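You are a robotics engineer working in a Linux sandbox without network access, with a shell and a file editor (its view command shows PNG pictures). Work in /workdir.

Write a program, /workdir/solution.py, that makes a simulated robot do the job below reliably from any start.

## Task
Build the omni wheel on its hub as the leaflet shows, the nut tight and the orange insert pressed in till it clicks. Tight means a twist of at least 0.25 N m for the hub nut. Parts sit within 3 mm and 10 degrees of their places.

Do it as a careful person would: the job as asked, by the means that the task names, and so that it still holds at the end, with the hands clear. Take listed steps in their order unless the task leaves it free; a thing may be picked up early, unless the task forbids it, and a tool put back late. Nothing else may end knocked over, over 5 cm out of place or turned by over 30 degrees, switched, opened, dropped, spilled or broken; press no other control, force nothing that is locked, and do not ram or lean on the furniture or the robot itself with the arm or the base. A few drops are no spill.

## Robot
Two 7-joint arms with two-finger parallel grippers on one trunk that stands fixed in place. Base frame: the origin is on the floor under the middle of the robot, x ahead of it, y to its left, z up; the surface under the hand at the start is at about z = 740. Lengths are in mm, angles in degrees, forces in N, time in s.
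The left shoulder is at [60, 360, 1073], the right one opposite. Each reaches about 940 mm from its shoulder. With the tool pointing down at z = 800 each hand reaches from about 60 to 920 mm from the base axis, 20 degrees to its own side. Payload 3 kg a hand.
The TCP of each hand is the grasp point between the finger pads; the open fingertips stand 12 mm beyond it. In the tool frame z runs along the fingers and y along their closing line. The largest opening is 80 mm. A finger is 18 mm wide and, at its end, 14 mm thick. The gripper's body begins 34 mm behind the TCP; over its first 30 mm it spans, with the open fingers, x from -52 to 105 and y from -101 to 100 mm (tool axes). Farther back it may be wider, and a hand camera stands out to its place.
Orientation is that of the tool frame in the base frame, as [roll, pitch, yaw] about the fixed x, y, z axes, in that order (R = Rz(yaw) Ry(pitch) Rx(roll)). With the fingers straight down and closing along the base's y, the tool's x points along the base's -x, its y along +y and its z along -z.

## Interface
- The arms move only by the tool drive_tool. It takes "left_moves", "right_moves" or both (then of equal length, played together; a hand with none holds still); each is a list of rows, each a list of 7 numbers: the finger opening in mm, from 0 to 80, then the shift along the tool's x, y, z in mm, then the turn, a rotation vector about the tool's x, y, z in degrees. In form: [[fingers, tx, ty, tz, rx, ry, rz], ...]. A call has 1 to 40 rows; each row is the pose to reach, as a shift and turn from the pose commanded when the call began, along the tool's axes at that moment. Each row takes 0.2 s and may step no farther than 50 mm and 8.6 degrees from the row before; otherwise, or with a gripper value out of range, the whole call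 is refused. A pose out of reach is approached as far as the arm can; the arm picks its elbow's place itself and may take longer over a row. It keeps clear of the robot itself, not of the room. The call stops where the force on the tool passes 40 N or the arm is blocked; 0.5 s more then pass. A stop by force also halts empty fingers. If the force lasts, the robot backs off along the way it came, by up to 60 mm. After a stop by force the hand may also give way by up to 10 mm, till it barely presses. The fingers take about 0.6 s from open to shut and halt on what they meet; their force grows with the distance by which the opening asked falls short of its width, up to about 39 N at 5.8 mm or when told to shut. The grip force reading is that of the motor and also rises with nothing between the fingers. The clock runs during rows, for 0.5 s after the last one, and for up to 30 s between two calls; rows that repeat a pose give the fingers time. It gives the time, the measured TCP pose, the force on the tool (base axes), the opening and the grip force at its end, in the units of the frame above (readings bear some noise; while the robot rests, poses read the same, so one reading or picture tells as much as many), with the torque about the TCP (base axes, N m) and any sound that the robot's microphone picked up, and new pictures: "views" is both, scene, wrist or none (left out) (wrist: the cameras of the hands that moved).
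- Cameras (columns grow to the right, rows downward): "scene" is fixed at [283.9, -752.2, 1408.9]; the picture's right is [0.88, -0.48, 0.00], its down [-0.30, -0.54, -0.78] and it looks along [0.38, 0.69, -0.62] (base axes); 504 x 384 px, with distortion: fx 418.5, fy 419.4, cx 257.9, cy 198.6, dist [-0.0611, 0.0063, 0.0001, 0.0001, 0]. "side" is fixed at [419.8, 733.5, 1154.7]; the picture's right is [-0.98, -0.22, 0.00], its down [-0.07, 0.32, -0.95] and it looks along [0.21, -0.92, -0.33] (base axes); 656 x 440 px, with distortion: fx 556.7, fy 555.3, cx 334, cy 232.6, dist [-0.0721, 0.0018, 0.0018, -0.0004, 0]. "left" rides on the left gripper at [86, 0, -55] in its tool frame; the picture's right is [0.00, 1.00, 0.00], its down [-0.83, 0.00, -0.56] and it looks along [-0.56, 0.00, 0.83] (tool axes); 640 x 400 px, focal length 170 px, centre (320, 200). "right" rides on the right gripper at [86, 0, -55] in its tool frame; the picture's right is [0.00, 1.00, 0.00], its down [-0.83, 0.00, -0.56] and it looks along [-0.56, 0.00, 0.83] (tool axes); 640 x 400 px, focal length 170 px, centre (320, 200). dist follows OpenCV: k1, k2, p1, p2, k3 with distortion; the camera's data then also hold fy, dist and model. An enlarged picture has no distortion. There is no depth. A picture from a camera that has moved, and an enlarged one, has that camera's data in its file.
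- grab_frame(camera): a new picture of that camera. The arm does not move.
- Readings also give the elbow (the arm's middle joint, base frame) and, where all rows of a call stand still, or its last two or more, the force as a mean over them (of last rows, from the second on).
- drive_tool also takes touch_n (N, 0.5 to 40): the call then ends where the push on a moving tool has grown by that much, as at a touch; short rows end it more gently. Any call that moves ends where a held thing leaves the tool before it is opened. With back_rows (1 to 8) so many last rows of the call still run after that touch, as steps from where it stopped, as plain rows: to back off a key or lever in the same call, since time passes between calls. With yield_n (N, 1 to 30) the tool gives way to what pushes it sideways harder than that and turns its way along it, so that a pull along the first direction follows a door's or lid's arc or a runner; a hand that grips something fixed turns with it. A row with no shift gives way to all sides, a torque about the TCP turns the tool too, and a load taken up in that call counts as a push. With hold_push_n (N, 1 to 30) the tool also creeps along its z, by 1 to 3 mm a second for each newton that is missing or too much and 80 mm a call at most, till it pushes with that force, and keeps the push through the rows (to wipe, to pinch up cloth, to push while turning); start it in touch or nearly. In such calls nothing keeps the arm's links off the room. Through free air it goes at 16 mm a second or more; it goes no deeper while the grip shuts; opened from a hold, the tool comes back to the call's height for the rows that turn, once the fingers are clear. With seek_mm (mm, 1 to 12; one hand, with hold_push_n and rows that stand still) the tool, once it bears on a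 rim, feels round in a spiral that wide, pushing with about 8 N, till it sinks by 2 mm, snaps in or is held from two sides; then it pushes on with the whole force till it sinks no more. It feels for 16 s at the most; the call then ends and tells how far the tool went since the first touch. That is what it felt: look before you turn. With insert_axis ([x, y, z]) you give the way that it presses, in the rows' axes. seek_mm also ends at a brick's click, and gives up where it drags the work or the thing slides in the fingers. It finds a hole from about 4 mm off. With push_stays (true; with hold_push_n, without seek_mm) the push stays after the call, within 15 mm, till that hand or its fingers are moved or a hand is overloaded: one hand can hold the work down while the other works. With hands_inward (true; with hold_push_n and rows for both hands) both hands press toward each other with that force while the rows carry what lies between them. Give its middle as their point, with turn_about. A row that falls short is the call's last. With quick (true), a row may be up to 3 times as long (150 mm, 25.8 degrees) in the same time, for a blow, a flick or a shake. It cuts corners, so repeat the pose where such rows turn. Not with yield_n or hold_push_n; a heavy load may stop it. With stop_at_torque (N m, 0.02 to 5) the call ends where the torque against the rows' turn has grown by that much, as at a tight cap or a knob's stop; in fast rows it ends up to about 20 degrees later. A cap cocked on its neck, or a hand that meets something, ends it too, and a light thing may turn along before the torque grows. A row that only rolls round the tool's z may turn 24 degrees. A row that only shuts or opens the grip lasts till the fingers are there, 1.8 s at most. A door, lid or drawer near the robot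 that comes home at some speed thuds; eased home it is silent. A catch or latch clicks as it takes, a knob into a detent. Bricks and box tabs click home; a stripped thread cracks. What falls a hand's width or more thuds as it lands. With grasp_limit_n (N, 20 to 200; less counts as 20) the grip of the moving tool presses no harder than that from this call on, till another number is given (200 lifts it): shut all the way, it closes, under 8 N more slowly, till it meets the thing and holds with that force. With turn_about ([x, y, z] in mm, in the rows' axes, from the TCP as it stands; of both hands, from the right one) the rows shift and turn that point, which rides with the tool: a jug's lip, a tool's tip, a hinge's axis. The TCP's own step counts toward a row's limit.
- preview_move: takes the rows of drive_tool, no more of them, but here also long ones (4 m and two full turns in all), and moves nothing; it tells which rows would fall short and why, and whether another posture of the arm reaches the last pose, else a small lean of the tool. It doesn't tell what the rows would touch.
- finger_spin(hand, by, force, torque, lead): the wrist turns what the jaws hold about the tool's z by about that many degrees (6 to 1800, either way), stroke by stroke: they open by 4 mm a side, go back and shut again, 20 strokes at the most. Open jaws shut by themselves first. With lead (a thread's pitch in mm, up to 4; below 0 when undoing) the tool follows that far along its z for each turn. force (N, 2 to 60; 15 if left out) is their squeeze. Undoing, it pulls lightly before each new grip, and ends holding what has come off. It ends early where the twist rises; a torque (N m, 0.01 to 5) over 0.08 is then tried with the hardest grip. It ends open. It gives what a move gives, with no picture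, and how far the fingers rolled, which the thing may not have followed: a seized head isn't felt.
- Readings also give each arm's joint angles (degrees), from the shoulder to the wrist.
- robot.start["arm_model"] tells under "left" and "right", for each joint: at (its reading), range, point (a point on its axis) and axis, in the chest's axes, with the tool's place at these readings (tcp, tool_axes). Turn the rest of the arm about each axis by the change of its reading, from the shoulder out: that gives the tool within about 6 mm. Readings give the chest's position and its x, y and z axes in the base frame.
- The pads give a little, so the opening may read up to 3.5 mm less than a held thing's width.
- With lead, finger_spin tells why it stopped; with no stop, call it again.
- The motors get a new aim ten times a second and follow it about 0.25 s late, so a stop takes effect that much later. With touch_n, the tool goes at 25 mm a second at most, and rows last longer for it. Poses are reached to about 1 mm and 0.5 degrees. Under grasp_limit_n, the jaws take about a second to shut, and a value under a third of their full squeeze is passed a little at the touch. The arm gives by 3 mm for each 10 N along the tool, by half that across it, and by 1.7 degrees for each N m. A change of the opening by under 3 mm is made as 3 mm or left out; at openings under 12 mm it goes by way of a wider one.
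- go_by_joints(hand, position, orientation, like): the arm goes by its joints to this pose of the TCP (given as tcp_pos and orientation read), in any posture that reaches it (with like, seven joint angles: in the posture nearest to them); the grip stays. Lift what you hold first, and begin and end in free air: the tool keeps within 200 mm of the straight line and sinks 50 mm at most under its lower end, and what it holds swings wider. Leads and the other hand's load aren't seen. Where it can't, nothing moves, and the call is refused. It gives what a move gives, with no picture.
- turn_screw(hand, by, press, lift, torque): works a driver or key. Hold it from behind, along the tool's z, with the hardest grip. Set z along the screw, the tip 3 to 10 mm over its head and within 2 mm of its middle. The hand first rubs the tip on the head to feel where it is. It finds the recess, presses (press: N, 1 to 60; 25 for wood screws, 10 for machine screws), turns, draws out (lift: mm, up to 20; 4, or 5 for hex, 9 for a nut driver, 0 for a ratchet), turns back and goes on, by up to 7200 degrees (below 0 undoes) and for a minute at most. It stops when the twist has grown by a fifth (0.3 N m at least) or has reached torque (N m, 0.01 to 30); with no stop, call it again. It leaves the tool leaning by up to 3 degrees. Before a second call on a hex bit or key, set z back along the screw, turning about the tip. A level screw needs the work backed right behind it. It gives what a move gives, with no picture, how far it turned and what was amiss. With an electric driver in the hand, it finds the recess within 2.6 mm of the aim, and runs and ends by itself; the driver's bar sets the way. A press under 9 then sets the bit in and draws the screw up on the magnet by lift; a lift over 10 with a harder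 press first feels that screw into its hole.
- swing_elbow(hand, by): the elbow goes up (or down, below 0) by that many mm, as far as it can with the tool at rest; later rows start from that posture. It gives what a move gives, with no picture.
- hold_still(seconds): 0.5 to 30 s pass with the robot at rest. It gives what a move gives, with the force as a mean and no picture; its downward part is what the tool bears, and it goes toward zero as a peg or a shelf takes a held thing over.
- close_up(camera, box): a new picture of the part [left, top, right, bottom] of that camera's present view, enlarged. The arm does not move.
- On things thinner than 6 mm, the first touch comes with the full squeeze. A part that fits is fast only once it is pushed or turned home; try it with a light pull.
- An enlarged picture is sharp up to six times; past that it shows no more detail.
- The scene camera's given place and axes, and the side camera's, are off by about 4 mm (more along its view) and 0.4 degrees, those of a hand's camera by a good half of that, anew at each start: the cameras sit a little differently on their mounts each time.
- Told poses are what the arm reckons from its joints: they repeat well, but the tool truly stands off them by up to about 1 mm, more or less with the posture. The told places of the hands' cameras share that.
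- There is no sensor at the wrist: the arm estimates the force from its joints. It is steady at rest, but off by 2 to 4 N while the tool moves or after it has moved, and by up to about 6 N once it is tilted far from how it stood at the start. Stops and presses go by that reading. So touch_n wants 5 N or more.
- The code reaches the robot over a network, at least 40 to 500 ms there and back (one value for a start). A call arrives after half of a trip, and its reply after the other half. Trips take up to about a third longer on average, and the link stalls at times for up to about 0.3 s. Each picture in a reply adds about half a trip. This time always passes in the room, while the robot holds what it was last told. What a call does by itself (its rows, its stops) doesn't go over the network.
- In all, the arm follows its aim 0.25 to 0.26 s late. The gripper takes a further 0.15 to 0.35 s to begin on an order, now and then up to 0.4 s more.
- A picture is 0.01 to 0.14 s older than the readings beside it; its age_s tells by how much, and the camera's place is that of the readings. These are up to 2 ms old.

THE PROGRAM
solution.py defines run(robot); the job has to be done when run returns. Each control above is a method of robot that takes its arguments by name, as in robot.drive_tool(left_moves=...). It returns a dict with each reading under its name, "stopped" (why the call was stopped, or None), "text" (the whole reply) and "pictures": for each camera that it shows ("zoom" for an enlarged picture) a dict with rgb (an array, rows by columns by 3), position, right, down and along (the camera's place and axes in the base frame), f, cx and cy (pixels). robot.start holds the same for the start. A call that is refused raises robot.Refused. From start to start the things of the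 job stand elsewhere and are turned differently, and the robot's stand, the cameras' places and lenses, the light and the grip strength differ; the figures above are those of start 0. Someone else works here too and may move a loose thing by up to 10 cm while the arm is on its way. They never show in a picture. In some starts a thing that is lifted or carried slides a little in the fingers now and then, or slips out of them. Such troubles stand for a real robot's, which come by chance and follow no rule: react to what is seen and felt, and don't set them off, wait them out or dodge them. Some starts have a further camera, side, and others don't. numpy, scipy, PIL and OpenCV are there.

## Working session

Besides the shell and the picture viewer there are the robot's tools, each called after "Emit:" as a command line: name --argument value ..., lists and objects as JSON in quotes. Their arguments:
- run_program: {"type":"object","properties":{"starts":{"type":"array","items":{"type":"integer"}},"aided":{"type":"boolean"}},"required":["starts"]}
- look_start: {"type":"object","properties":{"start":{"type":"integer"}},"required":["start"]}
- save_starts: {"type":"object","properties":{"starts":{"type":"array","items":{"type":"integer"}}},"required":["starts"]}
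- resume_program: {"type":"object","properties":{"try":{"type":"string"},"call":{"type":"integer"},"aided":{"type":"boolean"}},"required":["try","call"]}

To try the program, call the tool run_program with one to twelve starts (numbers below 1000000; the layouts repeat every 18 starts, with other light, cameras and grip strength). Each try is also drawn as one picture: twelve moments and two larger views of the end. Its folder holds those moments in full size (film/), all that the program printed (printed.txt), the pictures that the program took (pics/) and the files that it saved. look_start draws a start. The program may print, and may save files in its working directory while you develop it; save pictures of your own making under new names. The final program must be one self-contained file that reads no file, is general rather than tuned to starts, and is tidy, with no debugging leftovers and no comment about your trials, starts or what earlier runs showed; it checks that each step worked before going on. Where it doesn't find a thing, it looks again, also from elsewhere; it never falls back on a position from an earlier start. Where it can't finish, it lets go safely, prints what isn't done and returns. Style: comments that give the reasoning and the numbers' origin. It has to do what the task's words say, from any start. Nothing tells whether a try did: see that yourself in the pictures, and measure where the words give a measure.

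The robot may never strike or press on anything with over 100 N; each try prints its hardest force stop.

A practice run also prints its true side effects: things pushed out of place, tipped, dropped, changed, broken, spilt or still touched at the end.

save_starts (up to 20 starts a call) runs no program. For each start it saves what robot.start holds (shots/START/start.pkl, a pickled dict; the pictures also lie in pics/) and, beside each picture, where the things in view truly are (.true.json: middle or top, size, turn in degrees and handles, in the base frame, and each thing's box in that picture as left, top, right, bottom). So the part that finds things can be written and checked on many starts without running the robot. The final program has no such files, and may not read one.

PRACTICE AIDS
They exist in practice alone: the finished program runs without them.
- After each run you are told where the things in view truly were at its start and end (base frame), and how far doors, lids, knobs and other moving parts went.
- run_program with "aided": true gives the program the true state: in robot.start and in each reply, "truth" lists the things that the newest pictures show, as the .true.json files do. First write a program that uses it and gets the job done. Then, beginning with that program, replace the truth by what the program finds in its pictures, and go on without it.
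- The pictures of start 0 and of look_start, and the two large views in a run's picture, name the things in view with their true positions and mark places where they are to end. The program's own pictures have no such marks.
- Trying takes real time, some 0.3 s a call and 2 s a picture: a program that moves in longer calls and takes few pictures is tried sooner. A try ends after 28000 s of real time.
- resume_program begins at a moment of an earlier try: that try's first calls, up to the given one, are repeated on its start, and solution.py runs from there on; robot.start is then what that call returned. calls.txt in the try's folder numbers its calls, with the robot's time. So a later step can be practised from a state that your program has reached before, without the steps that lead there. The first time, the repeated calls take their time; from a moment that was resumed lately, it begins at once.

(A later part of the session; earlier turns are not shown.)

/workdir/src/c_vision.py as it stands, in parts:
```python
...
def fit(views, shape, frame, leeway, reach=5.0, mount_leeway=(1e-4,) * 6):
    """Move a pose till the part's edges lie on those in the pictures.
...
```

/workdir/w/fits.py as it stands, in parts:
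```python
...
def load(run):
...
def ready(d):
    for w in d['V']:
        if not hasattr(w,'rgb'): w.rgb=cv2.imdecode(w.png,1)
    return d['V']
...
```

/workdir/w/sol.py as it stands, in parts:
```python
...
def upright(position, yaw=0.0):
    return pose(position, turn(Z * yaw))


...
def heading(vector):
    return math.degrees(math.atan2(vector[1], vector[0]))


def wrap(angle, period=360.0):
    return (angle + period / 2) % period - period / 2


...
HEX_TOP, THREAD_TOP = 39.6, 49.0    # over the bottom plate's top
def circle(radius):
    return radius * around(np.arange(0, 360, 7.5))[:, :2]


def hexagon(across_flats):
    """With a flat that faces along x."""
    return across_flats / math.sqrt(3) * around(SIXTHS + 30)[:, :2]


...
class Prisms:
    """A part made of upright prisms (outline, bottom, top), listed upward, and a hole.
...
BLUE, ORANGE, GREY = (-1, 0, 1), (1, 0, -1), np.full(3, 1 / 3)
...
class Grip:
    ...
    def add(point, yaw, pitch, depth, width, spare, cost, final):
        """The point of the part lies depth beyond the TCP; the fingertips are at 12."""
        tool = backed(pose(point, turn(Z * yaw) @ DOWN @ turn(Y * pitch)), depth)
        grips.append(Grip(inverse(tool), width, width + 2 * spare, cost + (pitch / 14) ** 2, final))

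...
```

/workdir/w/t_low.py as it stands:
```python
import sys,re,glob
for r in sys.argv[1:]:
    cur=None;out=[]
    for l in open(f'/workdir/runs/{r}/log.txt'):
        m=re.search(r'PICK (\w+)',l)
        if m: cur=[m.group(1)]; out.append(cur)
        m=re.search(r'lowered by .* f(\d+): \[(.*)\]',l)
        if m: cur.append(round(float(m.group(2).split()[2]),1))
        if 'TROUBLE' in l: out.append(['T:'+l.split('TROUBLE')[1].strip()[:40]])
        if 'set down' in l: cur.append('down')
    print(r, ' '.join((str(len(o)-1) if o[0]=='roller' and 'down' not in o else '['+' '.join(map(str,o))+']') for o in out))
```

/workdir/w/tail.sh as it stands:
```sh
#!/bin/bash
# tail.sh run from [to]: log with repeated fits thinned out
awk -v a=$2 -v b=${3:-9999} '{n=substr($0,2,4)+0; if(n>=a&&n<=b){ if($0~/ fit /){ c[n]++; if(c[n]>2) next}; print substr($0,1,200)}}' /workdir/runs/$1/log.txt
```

Emit:
run_program --starts '[112,113,114,115,116,117,120,121,124,125,122,123]'

```text
start 112: the program ran to its end; ended at 1028 s after 474 calls; force stops 0; side effects: none; picture: runs/031_start112/film.png
truly, at the start (base frame, mm): white middle plate middle [757.0, 275.0, 755.0], turned -92.0 degrees; blue top plate middle [773.0, -113.0, 749.0], turned -98.0 degrees; red roller middle [790.0, 393.0, 750.0], turned -161.0 degrees; red roller middle [661.0, 299.0, 758.0], turned -164.0 degrees; red roller middle [533.0, 368.0, 750.0], turned 43.0 degrees; red roller middle [523.0, 434.0, 750.0], turned -53.0 degrees; red roller middle [688.0, 399.0, 750.0], turned -98.0 degrees; red roller middle [457.0, 112.0, 750.0], turned 127.0 degrees; red roller middle [550.0, -251.0, 750.0], turned 25.0 degrees; red roller middle [490.0, -26.0, 750.0], turned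 97.0 degrees; red roller middle [432.0, -64.0, 750.0], turned -141.0 degrees; red roller middle [817.0, 93.0, 750.0], turned 147.0 degrees; red roller middle [661.0, -9.0, 758.0], turned 7.0 degrees; red roller middle [557.0, 58.0, 750.0], turned -47.0 degrees; hub nut middle [542.0, 132.0, 745.0], turned 87.0 degrees; orange hub insert middle [483.0, 222.0, 749.0], turned 175.0 degrees
truly, at the end (base frame, mm): white middle plate middle [690.0, 110.0, 788.0], turned -92.0 degrees; blue top plate middle [690.0, 110.0, 804.0], turned -92.0 degrees; red roller middle [715.0, 64.0, 792.0], turned 119.0 degrees; red roller middle [736.0, 135.0, 770.0], turned -152.0 degrees; red roller middle [638.0, 111.0, 792.0], turned -2.0 degrees; red roller middle [717.0, 155.0, 792.0], turned -122.0 degrees; red roller middle [735.0, 83.0, 770.0], turned 149.0 degrees; red roller middle [691.0, 162.0, 770.0], turned 88.0 degrees; red roller middle [742.0, 109.0, 792.0], turned -2.0 degrees; red roller middle [644.0, 85.0, 770.0], turned -152.0 degrees; red roller middle [663.0, 66.0, 792.0], turned -121.0 degrees; red roller middle [665.0, 156.0, 792.0], turned 118.0 degrees; red roller middle [689.0, 58.0, 770.0], turned -92.0 degrees; red roller middle [646.0, 137.0, 770.0], turned -32.0 degrees; hub nut middle [690.0, 110.0, 818.0], turned 85.0 degrees; orange hub insert middle [690.0, 110.0, 825.0], turned 150.0 degrees
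Looking again, since the fingers closed to 0.0 mm on the roller
The wheel is built.
calls 474 time 1028.0

start 113: the program ran to its end; ended at 786 s after 423 calls; force stops 0; side effects: none; picture: runs/031_start113/film.png
truly, at the start (base frame, mm): white middle plate middle [764.0, 207.0, 755.0], turned -84.0 degrees; blue top plate middle [751.0, -206.0, 749.0], turned -93.0 degrees; red roller middle [407.0, 173.0, 750.0], turned 53.0 degrees; red roller middle [630.0, 153.0, 758.0], turned 97.0 degrees; red roller middle [796.0, 50.0, 750.0], turned 56.0 degrees; red roller middle [632.0, 318.0, 750.0], turned 102.0 degrees; red roller middle [494.0, 165.0, 750.0], turned 164.0 degrees; red roller middle [491.0, -81.0, 750.0], turned -124.0 degrees; red roller middle [561.0, -8.0, 750.0], turned 172.0 degrees; red roller middle [548.0, -313.0, 750.0], turned 124.0 degrees; red roller middle [492.0, -259.0, 750.0], turned -20.0 degrees; red roller middle [485.0, 55.0, 750.0], turned -41.0 degrees; red roller middle [542.0, -173.0, 750.0], turned -102.0 degrees; red roller middle [442.0, 113.0, 750.0], turned 94.0 degrees; hub nut middle [479.0, -153.0, 745.0], turned 96.0 degrees; orange hub insert middle [799.0, -26.0, 749.0], turned 29.0 degrees
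truly, at the end (base frame, mm): white middle plate middle [690.0, 10.0, 788.0], turned -94.0 degrees; blue top plate middle [690.0, 10.0, 804.0], turned -94.0 degrees; red roller middle [638.0, 13.0, 792.0], turned -4.0 degrees; red roller middle [694.0, 62.0, 770.0], turned 86.0 degrees; red roller middle [733.0, -19.0, 770.0], turned 146.0 degrees; red roller middle [719.0, 54.0, 792.0], turned 56.0 degrees; red roller middle [742.0, 7.0, 792.0], turned 176.0 degrees; red roller middle [737.0, 33.0, 770.0], turned -154.0 degrees; red roller middle [647.0, 39.0, 770.0], turned 146.0 degrees; red roller middle [713.0, -36.0, 792.0], turned 116.0 degrees; red roller middle [661.0, -33.0, 792.0], turned 56.0 degrees; red roller middle [643.0, -12.0, 770.0], turned 26.0 degrees; red roller middle [687.0, -42.0, 770.0], turned -94.0 degrees; red roller middle [667.0, 57.0, 792.0], turned 116.0 degrees; hub nut middle [690.0, 10.0, 818.0], turned 92.0 degrees; orange hub insert middle [690.0, 10.0, 825.0], turned 26.0 degrees
The wheel is built.
calls 423 time 785.9

start 114: the program ran to its end; ended at 750 s after 382 calls; force stops 0; side effects: none; picture: runs/031_start114/film.png
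truly, at the start (base frame, mm): white middle plate middle [794.0, 227.0, 755.0], turned -89.0 degrees; blue top plate middle [765.0, -203.0, 749.0], turned -122.0 degrees; red roller middle [431.0, 55.0, 750.0], turned 10.0 degrees; red roller middle [798.0, -73.0, 750.0], turned 98.0 degrees; red roller middle [454.0, -45.0, 750.0], turned 68.0 degrees; red roller middle [645.0, 325.0, 750.0], turned -85.0 degrees; red roller middle [412.0, 155.0, 750.0], turned 12.0 degrees; red roller middle [701.0, 222.0, 750.0], turned 168.0 degrees; red roller middle [523.0, -50.0, 750.0], turned -179.0 degrees; red roller middle [644.0, -263.0, 750.0], turned 114.0 degrees; red roller middle [580.0, -6.0, 750.0], turned 21.0 degrees; red roller middle [638.0, -321.0, 750.0], turned 73.0 degrees; red roller middle [482.0, 93.0, 750.0], turned 174.0 degrees; red roller middle [482.0, -139.0, 750.0], turned 29.0 degrees; hub nut middle [596.0, 66.0, 745.0], turned -117.0 degrees; orange hub insert middle [480.0, 188.0, 749.0], turned -9.0 degrees
truly, at the end (base frame, mm): white middle plate middle [690.0, 10.0, 788.0], turned -94.0 degrees; blue top plate middle [690.0, 10.0, 804.0], turned -94.0 degrees; red roller middle [639.0, 14.0, 792.0], turned -5.0 degrees; red roller middle [668.0, 57.0, 792.0], turned -64.0 degrees; red roller middle [686.0, -42.0, 770.0], turned 86.0 degrees; red roller middle [719.0, 53.0, 792.0], turned -124.0 degrees; red roller middle [742.0, 6.0, 792.0], turned -4.0 degrees; red roller middle [647.0, 39.0, 770.0], turned 146.0 degrees; red roller middle [737.0, 33.0, 770.0], turned -155.0 degrees; red roller middle [713.0, -37.0, 792.0], turned 115.0 degrees; red roller middle [643.0, -13.0, 770.0], turned 25.0 degrees; red roller middle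 [661.0, -33.0, 792.0], turned 55.0 degrees; red roller middle [733.0, -20.0, 770.0], turned 146.0 degrees; red roller middle [694.0, 62.0, 770.0], turned 86.0 degrees; hub nut middle [690.0, 10.0, 818.0], turned -74.0 degrees; orange hub insert middle [690.0, 10.0, 825.0], turned -33.0 degrees
The wheel is built.
calls 382 time 750.0

start 115: the program ran to its end; ended at 832 s after 450 calls; force stops 0; side effects: none; picture: runs/031_start115/film.png
truly, at the start (base frame, mm): white middle plate middle [773.0, 132.0, 755.0], turned 107.0 degrees; blue top plate middle [788.0, -401.0, 749.0], turned -1.0 degrees; red roller middle [461.0, 67.0, 750.0], turned -3.0 degrees; red roller middle [818.0, -67.0, 750.0], turned 98.0 degrees; red roller middle [720.0, -234.0, 750.0], turned -100.0 degrees; red roller middle [564.0, 213.0, 750.0], turned -171.0 degrees; red roller middle [518.0, 151.0, 750.0], turned 141.0 degrees; red roller middle [498.0, -57.0, 750.0], turned 115.0 degrees; red roller middle [459.0, -109.0, 750.0], turned 109.0 degrees; red roller middle [446.0, -43.0, 750.0], turned 165.0 degrees; red roller middle [542.0, -148.0, 750.0], turned -65.0 degrees; red roller middle [589.0, -422.0, 750.0], turned -11.0 degrees; red roller middle [827.0, -196.0, 750.0], turned 76.0 degrees; red roller middle [509.0, -263.0, 750.0], turned 169.0 degrees; hub nut middle [573.0, -44.0, 745.0], turned -113.0 degrees; orange hub insert middle [808.0, -130.0, 749.0], turned -153.0 degrees
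truly, at the end (base frame, mm): white middle plate middle [690.0, -90.0, 788.0], turned 87.0 degrees; blue top plate middle [690.0, -90.0, 804.0], turned 27.0 degrees; red roller middle [666.0, -44.0, 792.0], turned -63.0 degrees; red roller middle [714.0, -136.0, 792.0], turned 117.0 degrees; red roller middle [687.0, -142.0, 770.0], turned -93.0 degrees; red roller middle [742.0, -92.0, 792.0], turned 177.0 degrees; red roller middle [718.0, -46.0, 792.0], turned 57.0 degrees; red roller middle [734.0, -117.0, 770.0], turned 147.0 degrees; red roller middle [644.0, -114.0, 770.0], turned 27.0 degrees; red roller middle [736.0, -65.0, 770.0], turned -153.0 degrees; red roller middle [646.0, -62.0, 770.0], turned -33.0 degrees; red roller middle [662.0, -133.0, 792.0], turned 58.0 degrees; red roller middle [693.0, -38.0, 770.0], turned 87.0 degrees; red roller middle [638.0, -88.0, 792.0], turned 178.0 degrees; hub nut middle [690.0, -90.0, 818.0], turned -129.0 degrees; orange hub insert middle [690.0, -90.0, 825.0], turned 146.0 degrees
The wheel is built.
calls 450 time 831.6

start 116: the program ran to its end; ended at 722 s after 402 calls; force stops 0; side effects: none; picture: runs/031_start116/film.png
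truly, at the start (base frame, mm): white middle plate middle [769.0, 56.0, 755.0], turned -85.0 degrees; blue top plate middle [773.0, -254.0, 749.0], turned -106.0 degrees; red roller middle [433.0, -44.0, 750.0], turned 108.0 degrees; red roller middle [518.0, 16.0, 750.0], turned 69.0 degrees; red roller middle [529.0, -230.0, 750.0], turned 49.0 degrees; red roller middle [460.0, 35.0, 750.0], turned -18.0 degrees; red roller middle [511.0, 173.0, 750.0], turned -164.0 degrees; red roller middle [657.0, 172.0, 753.0], turned 3.0 degrees; red roller middle [479.0, -337.0, 750.0], turned -11.0 degrees; red roller middle [827.0, -50.0, 750.0], turned -7.0 degrees; red roller middle [566.0, -391.0, 750.0], turned -20.0 degrees; red roller middle [580.0, -115.0, 750.0], turned -6.0 degrees; red roller middle [423.0, -134.0, 750.0], turned 134.0 degrees; red roller middle [761.0, -385.0, 750.0], turned 162.0 degrees; hub nut middle [517.0, -116.0, 745.0], turned -63.0 degrees; orange hub insert middle [503.0, -234.0, 749.0], turned 65.0 degrees
truly, at the end (base frame, mm): white middle plate middle [690.0, -89.0, 788.0], turned -93.0 degrees; blue top plate middle [690.0, -90.0, 804.0], turned -93.0 degrees; red roller middle [644.0, -113.0, 770.0], turned -153.0 degrees; red roller middle [693.0, -37.0, 770.0], turned 87.0 degrees; red roller middle [718.0, -45.0, 792.0], turned 57.0 degrees; red roller middle [734.0, -117.0, 770.0], turned -33.0 degrees; red roller middle [638.0, -87.0, 792.0], turned 178.0 degrees; red roller middle [666.0, -43.0, 792.0], turned -63.0 degrees; red roller middle [742.0, -92.0, 792.0], turned -3.0 degrees; red roller middle [714.0, -136.0, 792.0], turned -63.0 degrees; red roller middle [662.0, -133.0, 792.0], turned 57.0 degrees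; red roller middle [647.0, -61.0, 770.0], turned -33.0 degrees; red roller middle [687.0, -142.0, 770.0], turned 87.0 degrees; red roller middle [736.0, -66.0, 770.0], turned -153.0 degrees; hub nut middle [690.0, -90.0, 818.0], turned -65.0 degrees; orange hub insert middle [690.0, -90.0, 825.0], turned 87.0 degrees
The wheel is built.
calls 402 time 722.3

start 117: the program ran to its end; ended at 846 s after 428 calls; force stops 0; side effects: none; picture: runs/031_start117/film.png
truly, at the start (base frame, mm): white middle plate middle [778.0, 189.0, 755.0], turned -14.0 degrees; blue top plate middle [788.0, -276.0, 749.0], turned -180.0 degrees; red roller middle [460.0, 50.0, 750.0], turned -125.0 degrees; red roller middle [532.0, 247.0, 750.0], turned -158.0 degrees; red roller middle [457.0, 141.0, 750.0], turned -162.0 degrees; red roller middle [517.0, -40.0, 750.0], turned -61.0 degrees; red roller middle [565.0, 339.0, 750.0], turned -43.0 degrees; red roller middle [715.0, 299.0, 750.0], turned 87.0 degrees; red roller middle [661.0, -261.0, 750.0], turned 137.0 degrees; red roller middle [624.0, -325.0, 750.0], turned -85.0 degrees; red roller middle [514.0, -146.0, 750.0], turned -158.0 degrees; red roller middle [534.0, 123.0, 750.0], turned -113.0 degrees; red roller middle [478.0, -231.0, 750.0], turned 141.0 degrees; red roller middle [585.0, -32.0, 750.0], turned -29.0 degrees; hub nut middle [554.0, 50.0, 745.0], turned 151.0 degrees; orange hub insert middle [827.0, -28.0, 749.0], turned 99.0 degrees
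truly, at the end (base frame, mm): white middle plate middle [690.0, 10.0, 788.0], turned -32.0 degrees; blue top plate middle [690.0, 10.0, 804.0], turned -151.0 degrees; red roller middle [735.0, -17.0, 770.0], turned -32.0 degrees; red roller middle [714.0, -35.0, 792.0], turned 118.0 degrees; red roller middle [692.0, 62.0, 770.0], turned -91.0 degrees; red roller middle [689.0, -42.0, 770.0], turned -91.0 degrees; red roller middle [666.0, 56.0, 792.0], turned -62.0 degrees; red roller middle [718.0, 55.0, 792.0], turned 58.0 degrees; red roller middle [638.0, 12.0, 792.0], turned 178.0 degrees; red roller middle [663.0, -34.0, 792.0], turned -121.0 degrees; red roller middle [736.0, 35.0, 770.0], turned -151.0 degrees; red roller middle [644.0, -14.0, 770.0], turned -151.0 degrees; red roller middle [742.0, 9.0, 792.0], turned 179.0 degrees; red roller middle [646.0, 37.0, 770.0], turned -32.0 degrees; hub nut middle [690.0, 10.0, 818.0], turned 146.0 degrees; orange hub insert middle [690.0, 10.0, 825.0], turned 149.0 degrees
The wheel is built.
calls 428 time 846.1

start 120: the program ran to its end; ended at 857 s after 468 calls; force stops 0; side effects: none; picture: runs/031_start120/film.png
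truly, at the start (base frame, mm): white middle plate middle [766.0, 252.0, 755.0], turned 30.0 degrees; blue top plate middle [780.0, -102.0, 749.0], turned -95.0 degrees; red roller middle [472.0, 105.0, 750.0], turned -27.0 degrees; red roller middle [470.0, 52.0, 750.0], turned 98.0 degrees; red roller middle [532.0, 54.0, 750.0], turned 2.0 degrees; red roller middle [526.0, 313.0, 750.0], turned -96.0 degrees; red roller middle [494.0, 172.0, 750.0], turned 116.0 degrees; red roller middle [625.0, 335.0, 750.0], turned -157.0 degrees; red roller middle [409.0, 161.0, 750.0], turned 21.0 degrees; red roller middle [581.0, 56.0, 750.0], turned -17.0 degrees; red roller middle [769.0, -219.0, 750.0], turned 77.0 degrees; red roller middle [530.0, -103.0, 750.0], turned 168.0 degrees; red roller middle [573.0, -260.0, 750.0], turned 51.0 degrees; red roller middle [493.0, -13.0, 750.0], turned -4.0 degrees; hub nut middle [823.0, 18.0, 745.0], turned -4.0 degrees; orange hub insert middle [647.0, -230.0, 749.0], turned 55.0 degrees
truly, at the end (base frame, mm): white middle plate middle [690.0, 61.0, 788.0], turned 29.0 degrees; blue top plate middle [690.0, 60.0, 804.0], turned -91.0 degrees; red roller middle [734.0, 33.0, 770.0], turned -32.0 degrees; red roller middle [692.0, 113.0, 770.0], turned 88.0 degrees; red roller middle [736.0, 86.0, 770.0], turned 28.0 degrees; red roller middle [718.0, 104.0, 792.0], turned -121.0 degrees; red roller middle [689.0, 8.0, 770.0], turned 88.0 degrees; red roller middle [742.0, 59.0, 792.0], turned 178.0 degrees; red roller middle [663.0, 16.0, 792.0], turned 58.0 degrees; red roller middle [646.0, 87.0, 770.0], turned -31.0 degrees; red roller middle [715.0, 15.0, 792.0], turned 119.0 degrees; red roller middle [638.0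, 62.0, 792.0], turned 179.0 degrees; red roller middle [666.0, 106.0, 792.0], turned -62.0 degrees; red roller middle [644.0, 35.0, 770.0], turned 28.0 degrees; hub nut middle [690.0, 60.0, 818.0], turned 13.0 degrees; orange hub insert middle [690.0, 60.0, 825.0], turned 89.0 degrees
Looking again, since the nut is no longer where it was
The wheel is built.
calls 468 time 857.0

start 121: the program ran to its end; ended at 710 s after 446 calls; force stops 0; side effects: none; picture: runs/031_start121/film.png
truly, at the start (base frame, mm): white middle plate middle [784.0, 277.0, 755.0], turned -12.0 degrees; blue top plate middle [764.0, -161.0, 749.0], turned 87.0 degrees; red roller middle [633.0, 392.0, 750.0], turned 127.0 degrees; red roller middle [659.0, 186.0, 758.0], turned 96.0 degrees; red roller middle [478.0, 176.0, 750.0], turned -109.0 degrees; red roller middle [819.0, 66.0, 750.0], turned 8.0 degrees; red roller middle [522.0, 25.0, 750.0], turned 4.0 degrees; red roller middle [405.0, 235.0, 750.0], turned 110.0 degrees; red roller middle [445.0, -89.0, 750.0], turned 158.0 degrees; red roller middle [605.0, -232.0, 750.0], turned -135.0 degrees; red roller middle [588.0, -190.0, 750.0], turned 40.0 degrees; red roller middle [716.0, 169.0, 750.0], turned -64.0 degrees; red roller middle [544.0, -36.0, 750.0], turned -170.0 degrees; red roller middle [444.0, 58.0, 750.0], turned -11.0 degrees; hub nut middle [817.0, 153.0, 745.0], turned -180.0 degrees; orange hub insert middle [449.0, -32.0, 749.0], turned 96.0 degrees
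truly, at the end (base frame, mm): white middle plate middle [690.0, 60.0, 788.0], turned -33.0 degrees; blue top plate middle [690.0, 60.0, 804.0], turned 87.0 degrees; red roller middle [718.0, 103.0, 792.0], turned 57.0 degrees; red roller middle [647.0, 89.0, 770.0], turned 147.0 degrees; red roller middle [687.0, 9.0, 770.0], turned -94.0 degrees; red roller middle [742.0, 57.0, 792.0], turned -4.0 degrees; red roller middle [737.0, 84.0, 770.0], turned 27.0 degrees; red roller middle [667.0, 107.0, 792.0], turned 117.0 degrees; red roller middle [638.0, 63.0, 792.0], turned 177.0 degrees; red roller middle [713.0, 14.0, 792.0], turned -63.0 degrees; red roller middle [661.0, 17.0, 792.0], turned 57.0 degrees; red roller middle [693.0, 112.0, 770.0], turned -93.0 degrees; red roller middle [643.0, 37.0, 770.0], turned -154.0 degrees; red roller middle [733.0, 32.0, 770.0], turned -33.0 degrees; hub nut middle [690.0, 60.0, 818.0], turned -169.0 degrees; orange hub insert middle [690.0, 60.0, 825.0], turned 89.0 degrees
The wheel is built.
calls 446 time 709.6

start 124: the program ran to its end; ended at 803 s after 458 calls; force stops 0; side effects: none; picture: runs/031_start124/film.png
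truly, at the start (base frame, mm): white middle plate middle [751.0, 290.0, 755.0], turned -84.0 degrees; blue top plate middle [750.0, -33.0, 749.0], turned -97.0 degrees; red roller middle [532.0, 449.0, 750.0], turned 20.0 degrees; red roller middle [627.0, 254.0, 758.0], turned 89.0 degrees; red roller middle [528.0, 240.0, 750.0], turned 135.0 degrees; red roller middle [532.0, 384.0, 750.0], turned 13.0 degrees; red roller middle [455.0, 269.0, 750.0], turned -159.0 degrees; red roller middle [417.0, 104.0, 750.0], turned 2.0 degrees; red roller middle [527.0, 57.0, 750.0], turned -65.0 degrees; red roller middle [624.0, -214.0, 750.0], turned -66.0 degrees; red roller middle [574.0, -134.0, 758.0], turned -2.0 degrees; red roller middle [596.0, 45.0, 750.0], turned 89.0 degrees; red roller middle [516.0, -27.0, 750.0], turned 158.0 degrees; red roller middle [811.0, 61.0, 750.0], turned -86.0 degrees; hub nut middle [526.0, 159.0, 745.0], turned -19.0 degrees; orange hub insert middle [526.0, -134.0, 749.0], turned -49.0 degrees
truly, at the end (base frame, mm): white middle plate middle [690.0, 110.0, 788.0], turned -92.0 degrees; blue top plate middle [690.0, 110.0, 804.0], turned -92.0 degrees; red roller middle [714.0, 65.0, 792.0], turned -63.0 degrees; red roller middle [736.0, 135.0, 770.0], turned 28.0 degrees; red roller middle [644.0, 86.0, 770.0], turned -152.0 degrees; red roller middle [665.0, 156.0, 792.0], turned -62.0 degrees; red roller middle [742.0, 109.0, 792.0], turned 178.0 degrees; red roller middle [638.0, 112.0, 792.0], turned -2.0 degrees; red roller middle [646.0, 138.0, 770.0], turned -32.0 degrees; red roller middle [663.0, 66.0, 792.0], turned -122.0 degrees; red roller middle [734.0, 83.0, 770.0], turned -33.0 degrees; red roller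 middle [692.0, 162.0, 770.0], turned 88.0 degrees; red roller middle [688.0, 58.0, 770.0], turned 88.0 degrees; red roller middle [717.0, 155.0, 792.0], turned -122.0 degrees; hub nut middle [690.0, 110.0, 818.0], turned -20.0 degrees; orange hub insert middle [690.0, 110.0, 825.0], turned -32.0 degrees
Looking again, since the fingers closed to 38.9 mm on the roller
The wheel is built.
calls 458 time 802.8

start 125: the program ran to its end; ended at 750 s after 408 calls; force stops 0; side effects: none; picture: runs/031_start125/film.png
truly, at the start (base frame, mm): white middle plate middle [768.0, 252.0, 755.0], turned -76.0 degrees; blue top plate middle [754.0, -74.0, 749.0], turned 0.0 degrees; red roller middle [622.0, 330.0, 750.0], turned 45.0 degrees; red roller middle [785.0, 127.0, 750.0], turned -36.0 degrees; red roller middle [528.0, 70.0, 750.0], turned 42.0 degrees; red roller middle [586.0, 193.0, 758.0], turned 65.0 degrees; red roller middle [442.0, 91.0, 750.0], turned 30.0 degrees; red roller middle [523.0, -14.0, 750.0], turned 16.0 degrees; red roller middle [430.0, 186.0, 750.0], turned 85.0 degrees; red roller middle [519.0, -71.0, 750.0], turned -85.0 degrees; red roller middle [525.0, -201.0, 750.0], turned -36.0 degrees; red roller middle [617.0, -287.0, 750.0], turned -172.0 degrees; red roller middle [744.0, -254.0, 750.0], turned 27.0 degrees; red roller middle [424.0, -37.0, 750.0], turned 77.0 degrees; hub nut middle [465.0, 262.0, 745.0], turned 10.0 degrees; orange hub insert middle [814.0, 54.0, 749.0], turned -7.0 degrees
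truly, at the end (base frame, mm): white middle plate middle [690.0, 60.0, 788.0], turned -93.0 degrees; blue top plate middle [690.0, 60.0, 804.0], turned 27.0 degrees; red roller middle [734.0, 31.0, 770.0], turned -33.0 degrees; red roller middle [667.0, 107.0, 792.0], turned -64.0 degrees; red roller middle [643.0, 36.0, 770.0], turned 27.0 degrees; red roller middle [693.0, 112.0, 770.0], turned 86.0 degrees; red roller middle [688.0, 8.0, 770.0], turned 87.0 degrees; red roller middle [737.0, 83.0, 770.0], turned 27.0 degrees; red roller middle [742.0, 57.0, 792.0], turned -3.0 degrees; red roller middle [647.0, 88.0, 770.0], turned -33.0 degrees; red roller middle [638.0, 63.0, 792.0], turned -3.0 degrees; red roller middle [713.0, 13.0, 792.0], turned -63.0 degrees; red roller middle [662.0, 17.0, 792.0], turned 57.0 degrees; red roller middle [719.0, 103.0, 792.0], turned 56.0 degrees; hub nut middle [690.0, 60.0, 818.0], turned 0.0 degrees; orange hub insert middle [690.0, 60.0, 825.0], turned -32.0 degrees
The wheel is built.
calls 408 time 749.7

start 122: the program ran to its end; ended at 780 s after 409 calls; force stops 0; side effects: none; picture: runs/031_start122/film.png
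truly, at the start (base frame, mm): white middle plate middle [777.0, 349.0, 755.0], turned 74.0 degrees; blue top plate middle [775.0, -116.0, 749.0], turned -112.0 degrees; red roller middle [710.0, 213.0, 750.0], turned -92.0 degrees; red roller middle [567.0, 397.0, 750.0], turned 128.0 degrees; red roller middle [588.0, 153.0, 750.0], turned -82.0 degrees; red roller middle [554.0, 62.0, 750.0], turned 105.0 degrees; red roller middle [516.0, 293.0, 750.0], turned -55.0 degrees; red roller middle [834.0, 232.0, 750.0], turned -78.0 degrees; red roller middle [696.0, -236.0, 750.0], turned 134.0 degrees; red roller middle [418.0, -68.0, 750.0], turned -57.0 degrees; red roller middle [485.0, -42.0, 750.0], turned -124.0 degrees; red roller middle [523.0, 199.0, 750.0], turned -65.0 degrees; red roller middle [452.0, 78.0, 750.0], turned 82.0 degrees; red roller middle [558.0, -45.0, 750.0], turned 165.0 degrees; hub nut middle [797.0, 54.0, 745.0], turned 20.0 degrees; orange hub insert middle [800.0, 135.0, 749.0], turned -147.0 degrees
truly, at the end (base frame, mm): white middle plate middle [690.0, 110.0, 788.0], turned 26.0 degrees; blue top plate middle [690.0, 110.0, 804.0], turned -94.0 degrees; red roller middle [694.0, 162.0, 770.0], turned -94.0 degrees; red roller middle [638.0, 113.0, 792.0], turned 176.0 degrees; red roller middle [646.0, 138.0, 770.0], turned -34.0 degrees; red roller middle [737.0, 133.0, 770.0], turned 26.0 degrees; red roller middle [667.0, 156.0, 792.0], turned -64.0 degrees; red roller middle [742.0, 106.0, 792.0], turned 176.0 degrees; red roller middle [713.0, 63.0, 792.0], turned 117.0 degrees; red roller middle [661.0, 67.0, 792.0], turned 56.0 degrees; red roller middle [718.0, 153.0, 792.0], turned -124.0 degrees; red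 roller middle [643.0, 86.0, 770.0], turned 26.0 degrees; red roller middle [733.0, 81.0, 770.0], turned -34.0 degrees; red roller middle [687.0, 58.0, 770.0], turned 86.0 degrees; hub nut middle [690.0, 110.0, 818.0], turned 1.0 degrees; orange hub insert middle [690.0, 110.0, 825.0], turned -153.0 degrees
The wheel is built.
calls 409 time 780.0

start 123: the program ran to its end; ended at 762 s after 449 calls; force stops 0; side effects: none; picture: runs/031_start123/film.png
truly, at the start (base frame, mm): white middle plate middle [764.0, 379.0, 755.0], turned 147.0 degrees; blue top plate middle [799.0, -116.0, 749.0], turned 179.0 degrees; red roller middle [494.0, 245.0, 750.0], turned -92.0 degrees; red roller middle [501.0, 203.0, 750.0], turned -99.0 degrees; red roller middle [754.0, 213.0, 750.0], turned -44.0 degrees; red roller middle [823.0, 190.0, 750.0], turned 180.0 degrees; red roller middle [793.0, 99.0, 750.0], turned -79.0 degrees; red roller middle [720.0, 221.0, 750.0], turned 146.0 degrees; red roller middle [675.0, -228.0, 750.0], turned -93.0 degrees; red roller middle [615.0, -205.0, 750.0], turned 20.0 degrees; red roller middle [529.0, 138.0, 750.0], turned -98.0 degrees; red roller middle [496.0, -37.0, 750.0], turned 98.0 degrees; red roller middle [738.0, 14.0, 750.0], turned -5.0 degrees; red roller middle [444.0, 188.0, 750.0], turned -11.0 degrees; hub nut middle [608.0, 148.0, 745.0], turned -143.0 degrees; orange hub insert middle [522.0, 52.0, 749.0], turned -28.0 degrees
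truly, at the end (base frame, mm): white middle plate middle [690.0, 110.0, 788.0], turned 147.0 degrees; blue top plate middle [690.0, 111.0, 804.0], turned -154.0 degrees; red roller middle [719.0, 154.0, 792.0], turned -123.0 degrees; red roller middle [688.0, 58.0, 770.0], turned -93.0 degrees; red roller middle [667.0, 157.0, 792.0], turned -64.0 degrees; red roller middle [647.0, 138.0, 770.0], turned 147.0 degrees; red roller middle [733.0, 82.0, 770.0], turned 147.0 degrees; red roller middle [693.0, 162.0, 770.0], turned 87.0 degrees; red roller middle [714.0, 64.0, 792.0], turned -63.0 degrees; red roller middle [662.0, 67.0, 792.0], turned 56.0 degrees; red roller middle [644.0, 87.0, 770.0], turned 27.0 degrees; red roller middle [638.0, 113.0, 792.0], turned 177.0 degrees; red roller middle [736.0, 134.0, 770.0], turned 26.0 degrees; red roller middle [742.0, 108.0, 792.0], turned -3.0 degrees; hub nut middle [690.0, 110.0, 818.0], turned -150.0 degrees; orange hub insert middle [690.0, 110.0, 825.0], turned -32.0 degrees
The wheel is built.
calls 449 time 762.2
```

View /workdir/runs/031_start114/film.png

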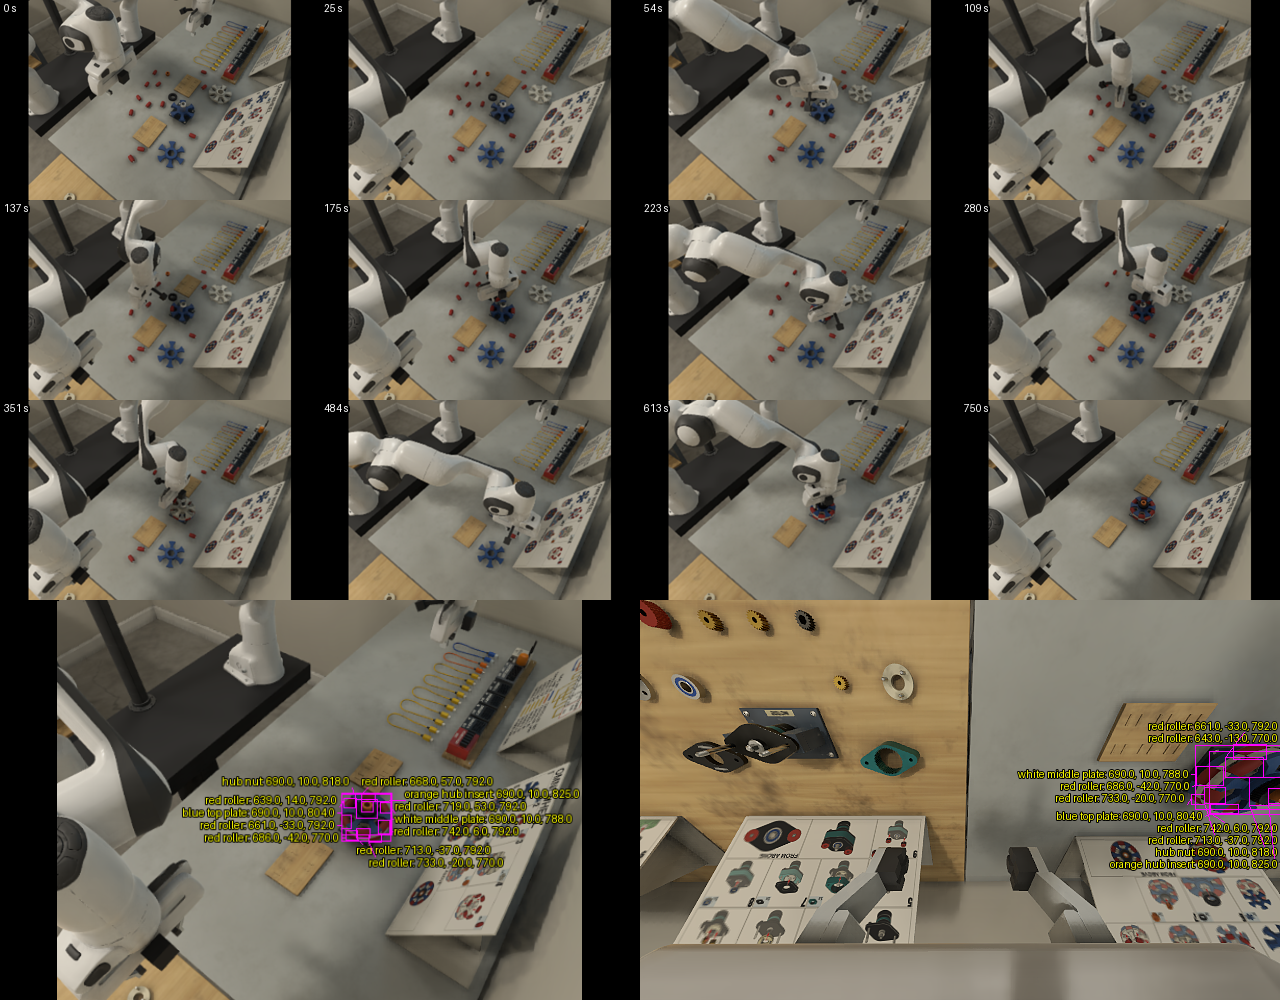

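```bash
cd /workdir; python w/t_low.py $(ls runs | grep ^031); ls runs/031_start114/film; for r in runs/031*; do echo $r $(grep "  spin" $r/log.txt | awk '{print $(NF-1)"/"$NF}' | tr '\n' ' ') "|" $(grep "fit top plate" $r/log.txt | tail -14 | awk '{for(i=1;i<=NF;i++) if($i~/^h-?[0-9]/) print $i}' | uniq | tr '\n' ' ') $(grep "^\[.*wheel \[" $r/log.txt | grep -o "h-\?[0-9.]* "); done
```

```text
031_start112 0 [T:the fingers closed to 0.0 mm on the roll] [roller 758.7 down] 1 1 1 1 1 1 [roller 764.9 down] [white 807.9] 1 1 1 1 1 [roller 755.4 down] 1 [top 822.3 818.6] [nut 833.1] [insert 844.4 843.8 839.2 847.6]
031_start113 [insert 763.5 down] [roller 755.2 down] 1 2 1 1 1 1 [white 808.3] 1 1 1 1 1 1 [top 817.3] [nut 834.4] [insert 843.9 844.0 843.5 844.0 844.1 844.1 838.9 847.2]
031_start114 1 1 1 1 1 1 [white 809.0] 1 1 1 1 1 1 [top 818.7] [nut 832.8] [insert 839.7 847.6]
031_start115 [roller 756.1 down] [roller 757.1 down] 1 1 1 1 1 1 [white 809.7] 2 1 1 1 1 1 [top 816.8] [nut 830.1] [insert 844.7 840.2 847.6]
031_start116 1 1 1 1 1 1 [white 809.4] 2 1 1 1 1 [roller 765.2 down] 1 [top 817.8] [nut 832.0] [insert 842.8 837.9 847.2]
031_start117 [insert 764.8 down] 1 1 1 1 1 1 [white 809.0] 1 1 1 2 1 1 [top 824.4 817.0] [nut 832.9] [insert 838.2 848.1]
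031_start120 [nut] [T:the nut is no longer where it was] [nut 754.4 down] 1 1 1 1 1 2 [white 807.7] 1 1 1 1 1 1 [top 817.9] [nut 832.2] [insert 838.3 847.5]
031_start121 1 1 1 1 1 1 [white 808.0] 1 1 1 1 1 1 [top 816.0] [nut 838.9] [insert 842.4 842.6 842.8 842.6 842.2 837.2 847.6]
031_start122 [nut 755.9 down] 1 1 1 1 1 1 [white 809.3] 1 1 1 1 1 [roller 757.7 down] 1 [top 823.4 818.0] [nut 833.8] [insert 839.8 847.6]
031_start123 [roller 754.6 down] [nut 753.4 down] 1 1 1 1 1 1 [roller 754.9 down] [white 807.7] 1 1 1 1 1 1 [top 825.2 823.3 820.8 817.8] [nut 833.0] [insert 838.0 847.4]
031_start124 [roller 756.0 down] 1 1 1 1 1 1 [white 808.4] 1 1 1 1 0 [T:the fingers closed to 38.9 mm on the rol] 1 1 [top 818.8] [nut 833.0] [insert 837.7 847.8]
031_start125 [insert 762.8 down] 1 1 1 1 1 1 [roller 757.6 down] [white 839.2 808.0] 1 1 1 1 1 1 [top 818.0] [nut 832.2] [insert 838.9 848.2]
00_0s.png
01_25s.png
02_54s.png
03_109s.png
04_137s.png
05_175s.png
06_223s.png
07_280s.png
08_351s.png
09_484s.png
10_613s.png
11_750s.png
runs/031_start112 420.0/4 420.0/4 248.0/4 2.0/2 | h150.1 h149.6 h149.2 h29.2 h28.1 h30.1
runs/031_start113 420.0/4 420.0/4 258.0/4 7.0/2 | h29.5 h29.1 h29.5 h25.8 h28.3 h25.8 h30.0
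runs/031_start114 420.0/4 420.0/4 257.0/4 25.0/2 | h88.8 h88.9 h88.3 h28.4 h25.3 h30.0
runs/031_start115 420.0/4 420.0/3 303.0/4 9.0/2 | h30.4 h27.1 h32.5 h27.1 h30.0
runs/031_start116 420.0/4 420.0/3 252.0/4 13.0/2 | h91.1 h90.3 h31.1 h31.0 h27.1 h31.7 h27.1 h30.0
runs/031_start117 420.0/4 420.0/4 257.0/4 1.0/2 | h89.0 h88.7 h28.9 h29.0 h28.7 h30.1
runs/031_start120 420.0/4 420.0/4 278.0/4 9.0/2 | h90.2 h88.3 h30.1 h28.5 h30.1
runs/031_start121 420.0/3 420.0/4 263.0/4 7.0/2 | h26.7 h31.1 h31.5 h31.3 h26.6 h34.3 h26.6 h30.1
runs/031_start122 420.0/4 420.0/4 248.0/4 16.0/2 | h27.9 h24.6 h27.9 h28.0 h26.2 h30.2
runs/031_start123 420.0/4 420.0/4 247.0/4 2.0/2 | h29.4 h29.6 h26.4 h29.0 h26.4 h30.1
runs/031_start124 420.0/4 420.0/4 279.0/4 10.0/2 | h23.6 h30.2 h30.3 h27.7 h30.1
runs/031_start125 420.0/4 420.0/4 257.0/4 2.0/2 | h91.0 h31.0 h26.7 h31.2 h26.7 h30.2
```

```bash
cd /workdir/w; cat > t_hubyaw.py <<'E'
from fits import *
import glob,os
from multiprocessing import Pool
HEX=Prisms("hub","white",GREY,[(hexagon(28),0,HEX_TOP),(circle(12),HEX_TOP,THREAD_TOP)],circle(9.1),60,rims=(0,1,2),spacing=1.0)
def one(r):
    run=os.path.basename(r); F=load(run); seen=set(); out=[]
    for d in F:
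        if d['shape'] in('bottom plate','white plate','top plate') and tuple(d['leeway'])==(2,2,1,.1,.1,3) and d['call'] not in seen:
            seen.add(d['call']); V=ready(d); f=d['result'][0]
            for v in V: v.hub=None
            z=22 if d['shape']=='top plate' else 0
            h=lambda f: wrap(heading(f[:3,0])-30,60)
            R=[fit(V,HEX,upright(f[:3,3]-Z*z,30+by),(.5,.5,.3,1e-3,1e-3,4),1.5) for by in (0,3,-3)]
            g,s=max(R,key=lambda r:r[1])
            out.append(f"{d['shape'][0]}{h(f):.1f}/{h(g):.1f}")
    return run+' '+' '.join(out)
with Pool(4) as p:
    for l in p.map(one,sorted(glob.glob('/workdir/runs/030*'))): print(l)
E
python t_hubyaw.py
```

```text
030_start100 b0.1/-2.0 b-0.3/1.2 b-0.0/1.2 b0.3/2.6 b0.1/-1.8 b-0.1/0.5 b-0.0/0.0 w0.3/1.6 w0.6/2.4 w0.3/0.6 w0.1/-0.2 w0.1/0.8 w0.0/0.1 w-0.1/0.8 w-0.6/-1.2 t-0.9/-0.5 t-4.5/-7.0
030_start101 b0.0/-1.0 b0.1/0.2 b-0.5/0.3 b-0.4/0.1 b-0.6/1.1 b-0.6/-0.1 b-0.6/-0.6 w-0.7/-0.5 w-0.8/-0.5 w-0.9/-1.1 w-1.0/-0.4 w-0.9/-0.5 w-0.9/-1.0 w0.1/0.2 w0.1/0.0 w0.0/-0.7 t-0.1/-0.0 t-3.0/4.1
030_start102 b-0.0/-0.4 b0.1/-0.5 b0.0/1.7 b0.1/0.6 b-0.9/1.0 b-0.7/1.0 b-0.6/3.1 b-0.3/-0.2 w-0.2/-0.3 w-0.0/0.2 w0.1/-0.4 w0.2/0.4 w0.2/-0.1 w0.1/-0.2 w-0.6/-0.2 w-0.6/1.5 t-1.4/-1.0 t-1.5/-0.9
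030_start103 b0.1/0.3 b0.1/-0.2 b0.1/0.2 b0.2/-2.4 b0.4/1.7 b0.4/2.8 b0.3/0.3 w-0.1/-0.4 w-0.3/-0.4 w-0.2/-1.1 w-0.1/0.3 w0.1/1.3 w0.2/0.3 w-0.2/2.7 t-0.5/-0.4 t-1.9/6.5
030_start104 b0.0/0.6 b0.3/1.2 b-0.1/-0.9 b-0.6/-0.4 b-0.5/-2.7 b-0.5/-0.7 b-0.7/-0.7 w-0.8/-0.3 w-0.6/-1.5 w-1.0/-0.9 w-0.6/0.7 w-0.5/-0.1 w-0.4/-0.3 w-0.1/2.2 t-0.1/-0.0 t-1.5/-7.3
030_start105 b-0.0/-0.9 b0.4/0.4 b0.2/-2.7 b0.3/-0.3 b0.7/0.2 b0.7/0.5 b0.7/1.0 w0.7/-0.2 w0.6/0.3 w0.4/0.8 w0.2/0.8 w0.3/1.4 w-0.1/-0.5 w-0.1/1.6 t0.1/0.2 t-4.6/4.8
030_start106 b0.1/0.9 b-0.4/0.6 b-1.3/-2.9 b-1.3/-1.8 b-1.3/-0.7 b-1.1/-2.4 b-0.8/-0.3 b-0.9/-1.9 b-0.8/-0.9 b-0.9/-0.8 b-0.8/-0.8 w-0.7/-0.6 w-1.0/-0.3 w-0.9/-1.8 w-0.7/-0.0 w-0.8/-0.8 w-0.5/-0.6 w-0.5/-2.1 t-0.6/-0.7
030_start107 b0.1/0.3 b0.1/0.6 b0.1/0.3 b0.0/-1.3 b0.1/-0.4 b0.4/-0.1 b-0.1/0.1 w-0.2/-0.4 w-0.0/-1.1 w-0.3/-0.2 w-0.3/0.2 w-0.2/0.0 w-0.3/0.7 w-0.4/0.1 t-0.2/-0.3 t-0.2/0.1 t-3.4/7.1
030_start108 b0.2/0.3 b0.3/-3.4 b0.4/0.1 b0.4/0.9 b0.6/1.8 b0.6/0.1 b0.8/0.4 b0.5/0.4 w0.5/0.3 w0.9/0.4 w0.6/1.1 w0.8/0.3 w0.7/0.2 w0.7/-0.0 w0.8/1.5 w0.9/1.4 w0.9/2.1 t1.2/1.2 t1.2/1.4 t-3.4/2.5
030_start109 b-0.1/-1.1 b-0.1/-1.8 b0.2/1.0 b0.1/-0.1 b-0.2/2.3 b-0.3/0.8 b-0.5/-0.4 w-0.3/-0.6 w-0.1/0.3 w-0.0/-1.2 w0.2/-0.6 w0.1/-1.0 w-0.1/0.7 w-0.3/1.5 t-0.3/-0.1 t-4.0/5.9
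030_start110 b0.0/0.9 b0.2/2.3 b0.5/0.9 b0.3/0.3 b0.3/-0.3 b0.3/0.6 b0.1/0.3 w0.3/0.2 w0.2/0.2 w0.2/0.9 w0.3/0.8 w0.3/-0.2 w0.3/0.7 w0.2/-0.4 t0.2/0.1 t-4.5/9.7
030_start111 b0.1/-1.7 b0.8/0.1 b1.1/-1.1 b0.9/1.2 b3.8/4.2 b3.8/4.7 b3.6/5.5 b3.5/3.7 b3.5/3.5 b3.5/3.6 w3.9/3.7 w3.9/4.0 w3.8/5.6 w3.9/3.5 w3.6/2.5 w3.7/2.6 w3.6/4.0 t4.0/3.6 t-1.8/-5.7
```

```bash
cd /workdir; n=$(grep -m1 TROUBLE runs/031_start124/log.txt | cut -c2-5); w/tail.sh 031_start124 $((n-14)) $((n+42)) | cut -c1-220 | grep -v "fit white"; awk -v n=$n '$1>=n-9 && $1<=n+2' runs/031_start124/joints.txt | cut -c1-190; cat w/truth.py; cat w/x_nut.py | head -40
```

```text
[ 288  423.4]    fit roller 1.00 [662.97  65.77 791.47] h-29.9 t0.3 d[ 0.14  0.35 -0.81][0.   0.13 0.14]
[ 290  428.4] PICK roller left c0.1 w30 o37.0 [ 539.17 -210.73  749.88] h-45.0 t0.0 -> [715.39 155.77 795.88] lean [ 0. -0.] [ 0. -0.] yaw -135 -120
[ 293  435.1]    fit roller 1.00 [ 538.47 -208.74  748.79] h-45.4 t3.2 d[-1.9   0.92 -1.09][-0.02  3.23 -0.4 ]
[ 295  437.5]    aligned [ 0.05 -0.01  0.89][0.2  0.2  0.04]
[ 300  444.3] TROUBLE the fingers closed to 38.9 mm on the roller
[ 309  462.1]    find roller [([663, 157, 792], 0.78), ([663, 68, 792], 0.77), ([638, 112, 792], 0.75), ([741, 112, 792], 0.66)]
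[ 335  502.3]    find roller [([532, 451, 749], 0.96), ([537, -210, 750], 0.9), ([796, 469, 758], 0.52), ([744, 110, 783], 0.52), ([758, 477, 758], 0.47), ([812, 555, 715], 0.46)]
[ 335  502.3]    find top plate [([751, -32, 739], 0.88)]
[ 335  502.3]    find nut [([527, 160, 739], 0.77)]
[ 335  502.3]    find insert [([525, -133, 742], 0.91)]
[ 335  502.3] survey 5 leaflet 846.5181611232591
[ 336  502.3] PICK roller left c0.1 w30 o37.0 [ 536.59 -209.51  750.19] h134.6 t0.0 -> [715.28 155.84 795.88] lean [ 0. -0.] [ 0. -0.] yaw -135 -120
[ 339  520.5]    fit roller 1.00 [ 537.02 -207.99  749.29] h134.8 t3.2 d[ 0.78 -1.37 -0.9 ][ 0.03 -3.23  0.22]
[ 341  522.8]    aligned [-0.09 -0.08 -0.31][-0.1  -0.    0.05]
import re,glob,pickle,json,numpy as np
def truth(i):
    out={}
    for f in glob.glob(f'/workdir/shots/{i%18}/**/*.true.json',recursive=True):
        d=json.load(open(f)); d=d if isinstance(d,list) else d.get('things',d)
        for t in d: out[(t['name'],tuple(t['centre']))]=t
    return list(out.values())

def run(robot):
    def nut(r):
        t = r.get("truth") or []
        t = t.get("things", t) if isinstance(t, dict) else t
        return [x["yaw"] for x in t if x["name"] in ("hub nut",)]
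    def show(tag, r):
        print(tag, r.get("time"), "z", r["right_tcp_pos"][2], "Tz", r["right_torque"][2], r["right_grip_force"], (r.get("stopped") or "")[-25:], r.get("heard") or "", r.get("fingers rolled", ""), nut(r))
    def go(rows, **k):
        return robot.drive_tool(right_moves=rows, views="wrist", **k)
    def spin(by, torque):
        r = robot.finger_spin(hand="right", by=by, force=20, torque=torque, lead=1.5); show(f"spin {torque}", r)
        show("  see", go([[70,0,0,0,0,0,0]]))
    spin(480, 0.25)
    for t in (0.28, 0.33, 0.4):
        spin(45, t)
    show("down", go([[70,0,0,3,0,0,0]]*2))
    for t in (0.4, 0.5, 0.7, 1.5):
        spin(45, t)
    T = []
    go([[0,0,0,0,0,0,0]]*8)
    for k in range(6):
        r = robot.drive_tool(right_moves=[[0,0,0,0,0,0,a] for a in (2.5,5,5,5)]); T.append(r["right_torque"][2])
    print(T, r.get("heard"))
    show("open", go([[60,0,0,0,0,0,0]]*6))awk: fatal: cannot open file `$1>=n-9 && $1<=n+2' for reading: No such file or directory
```

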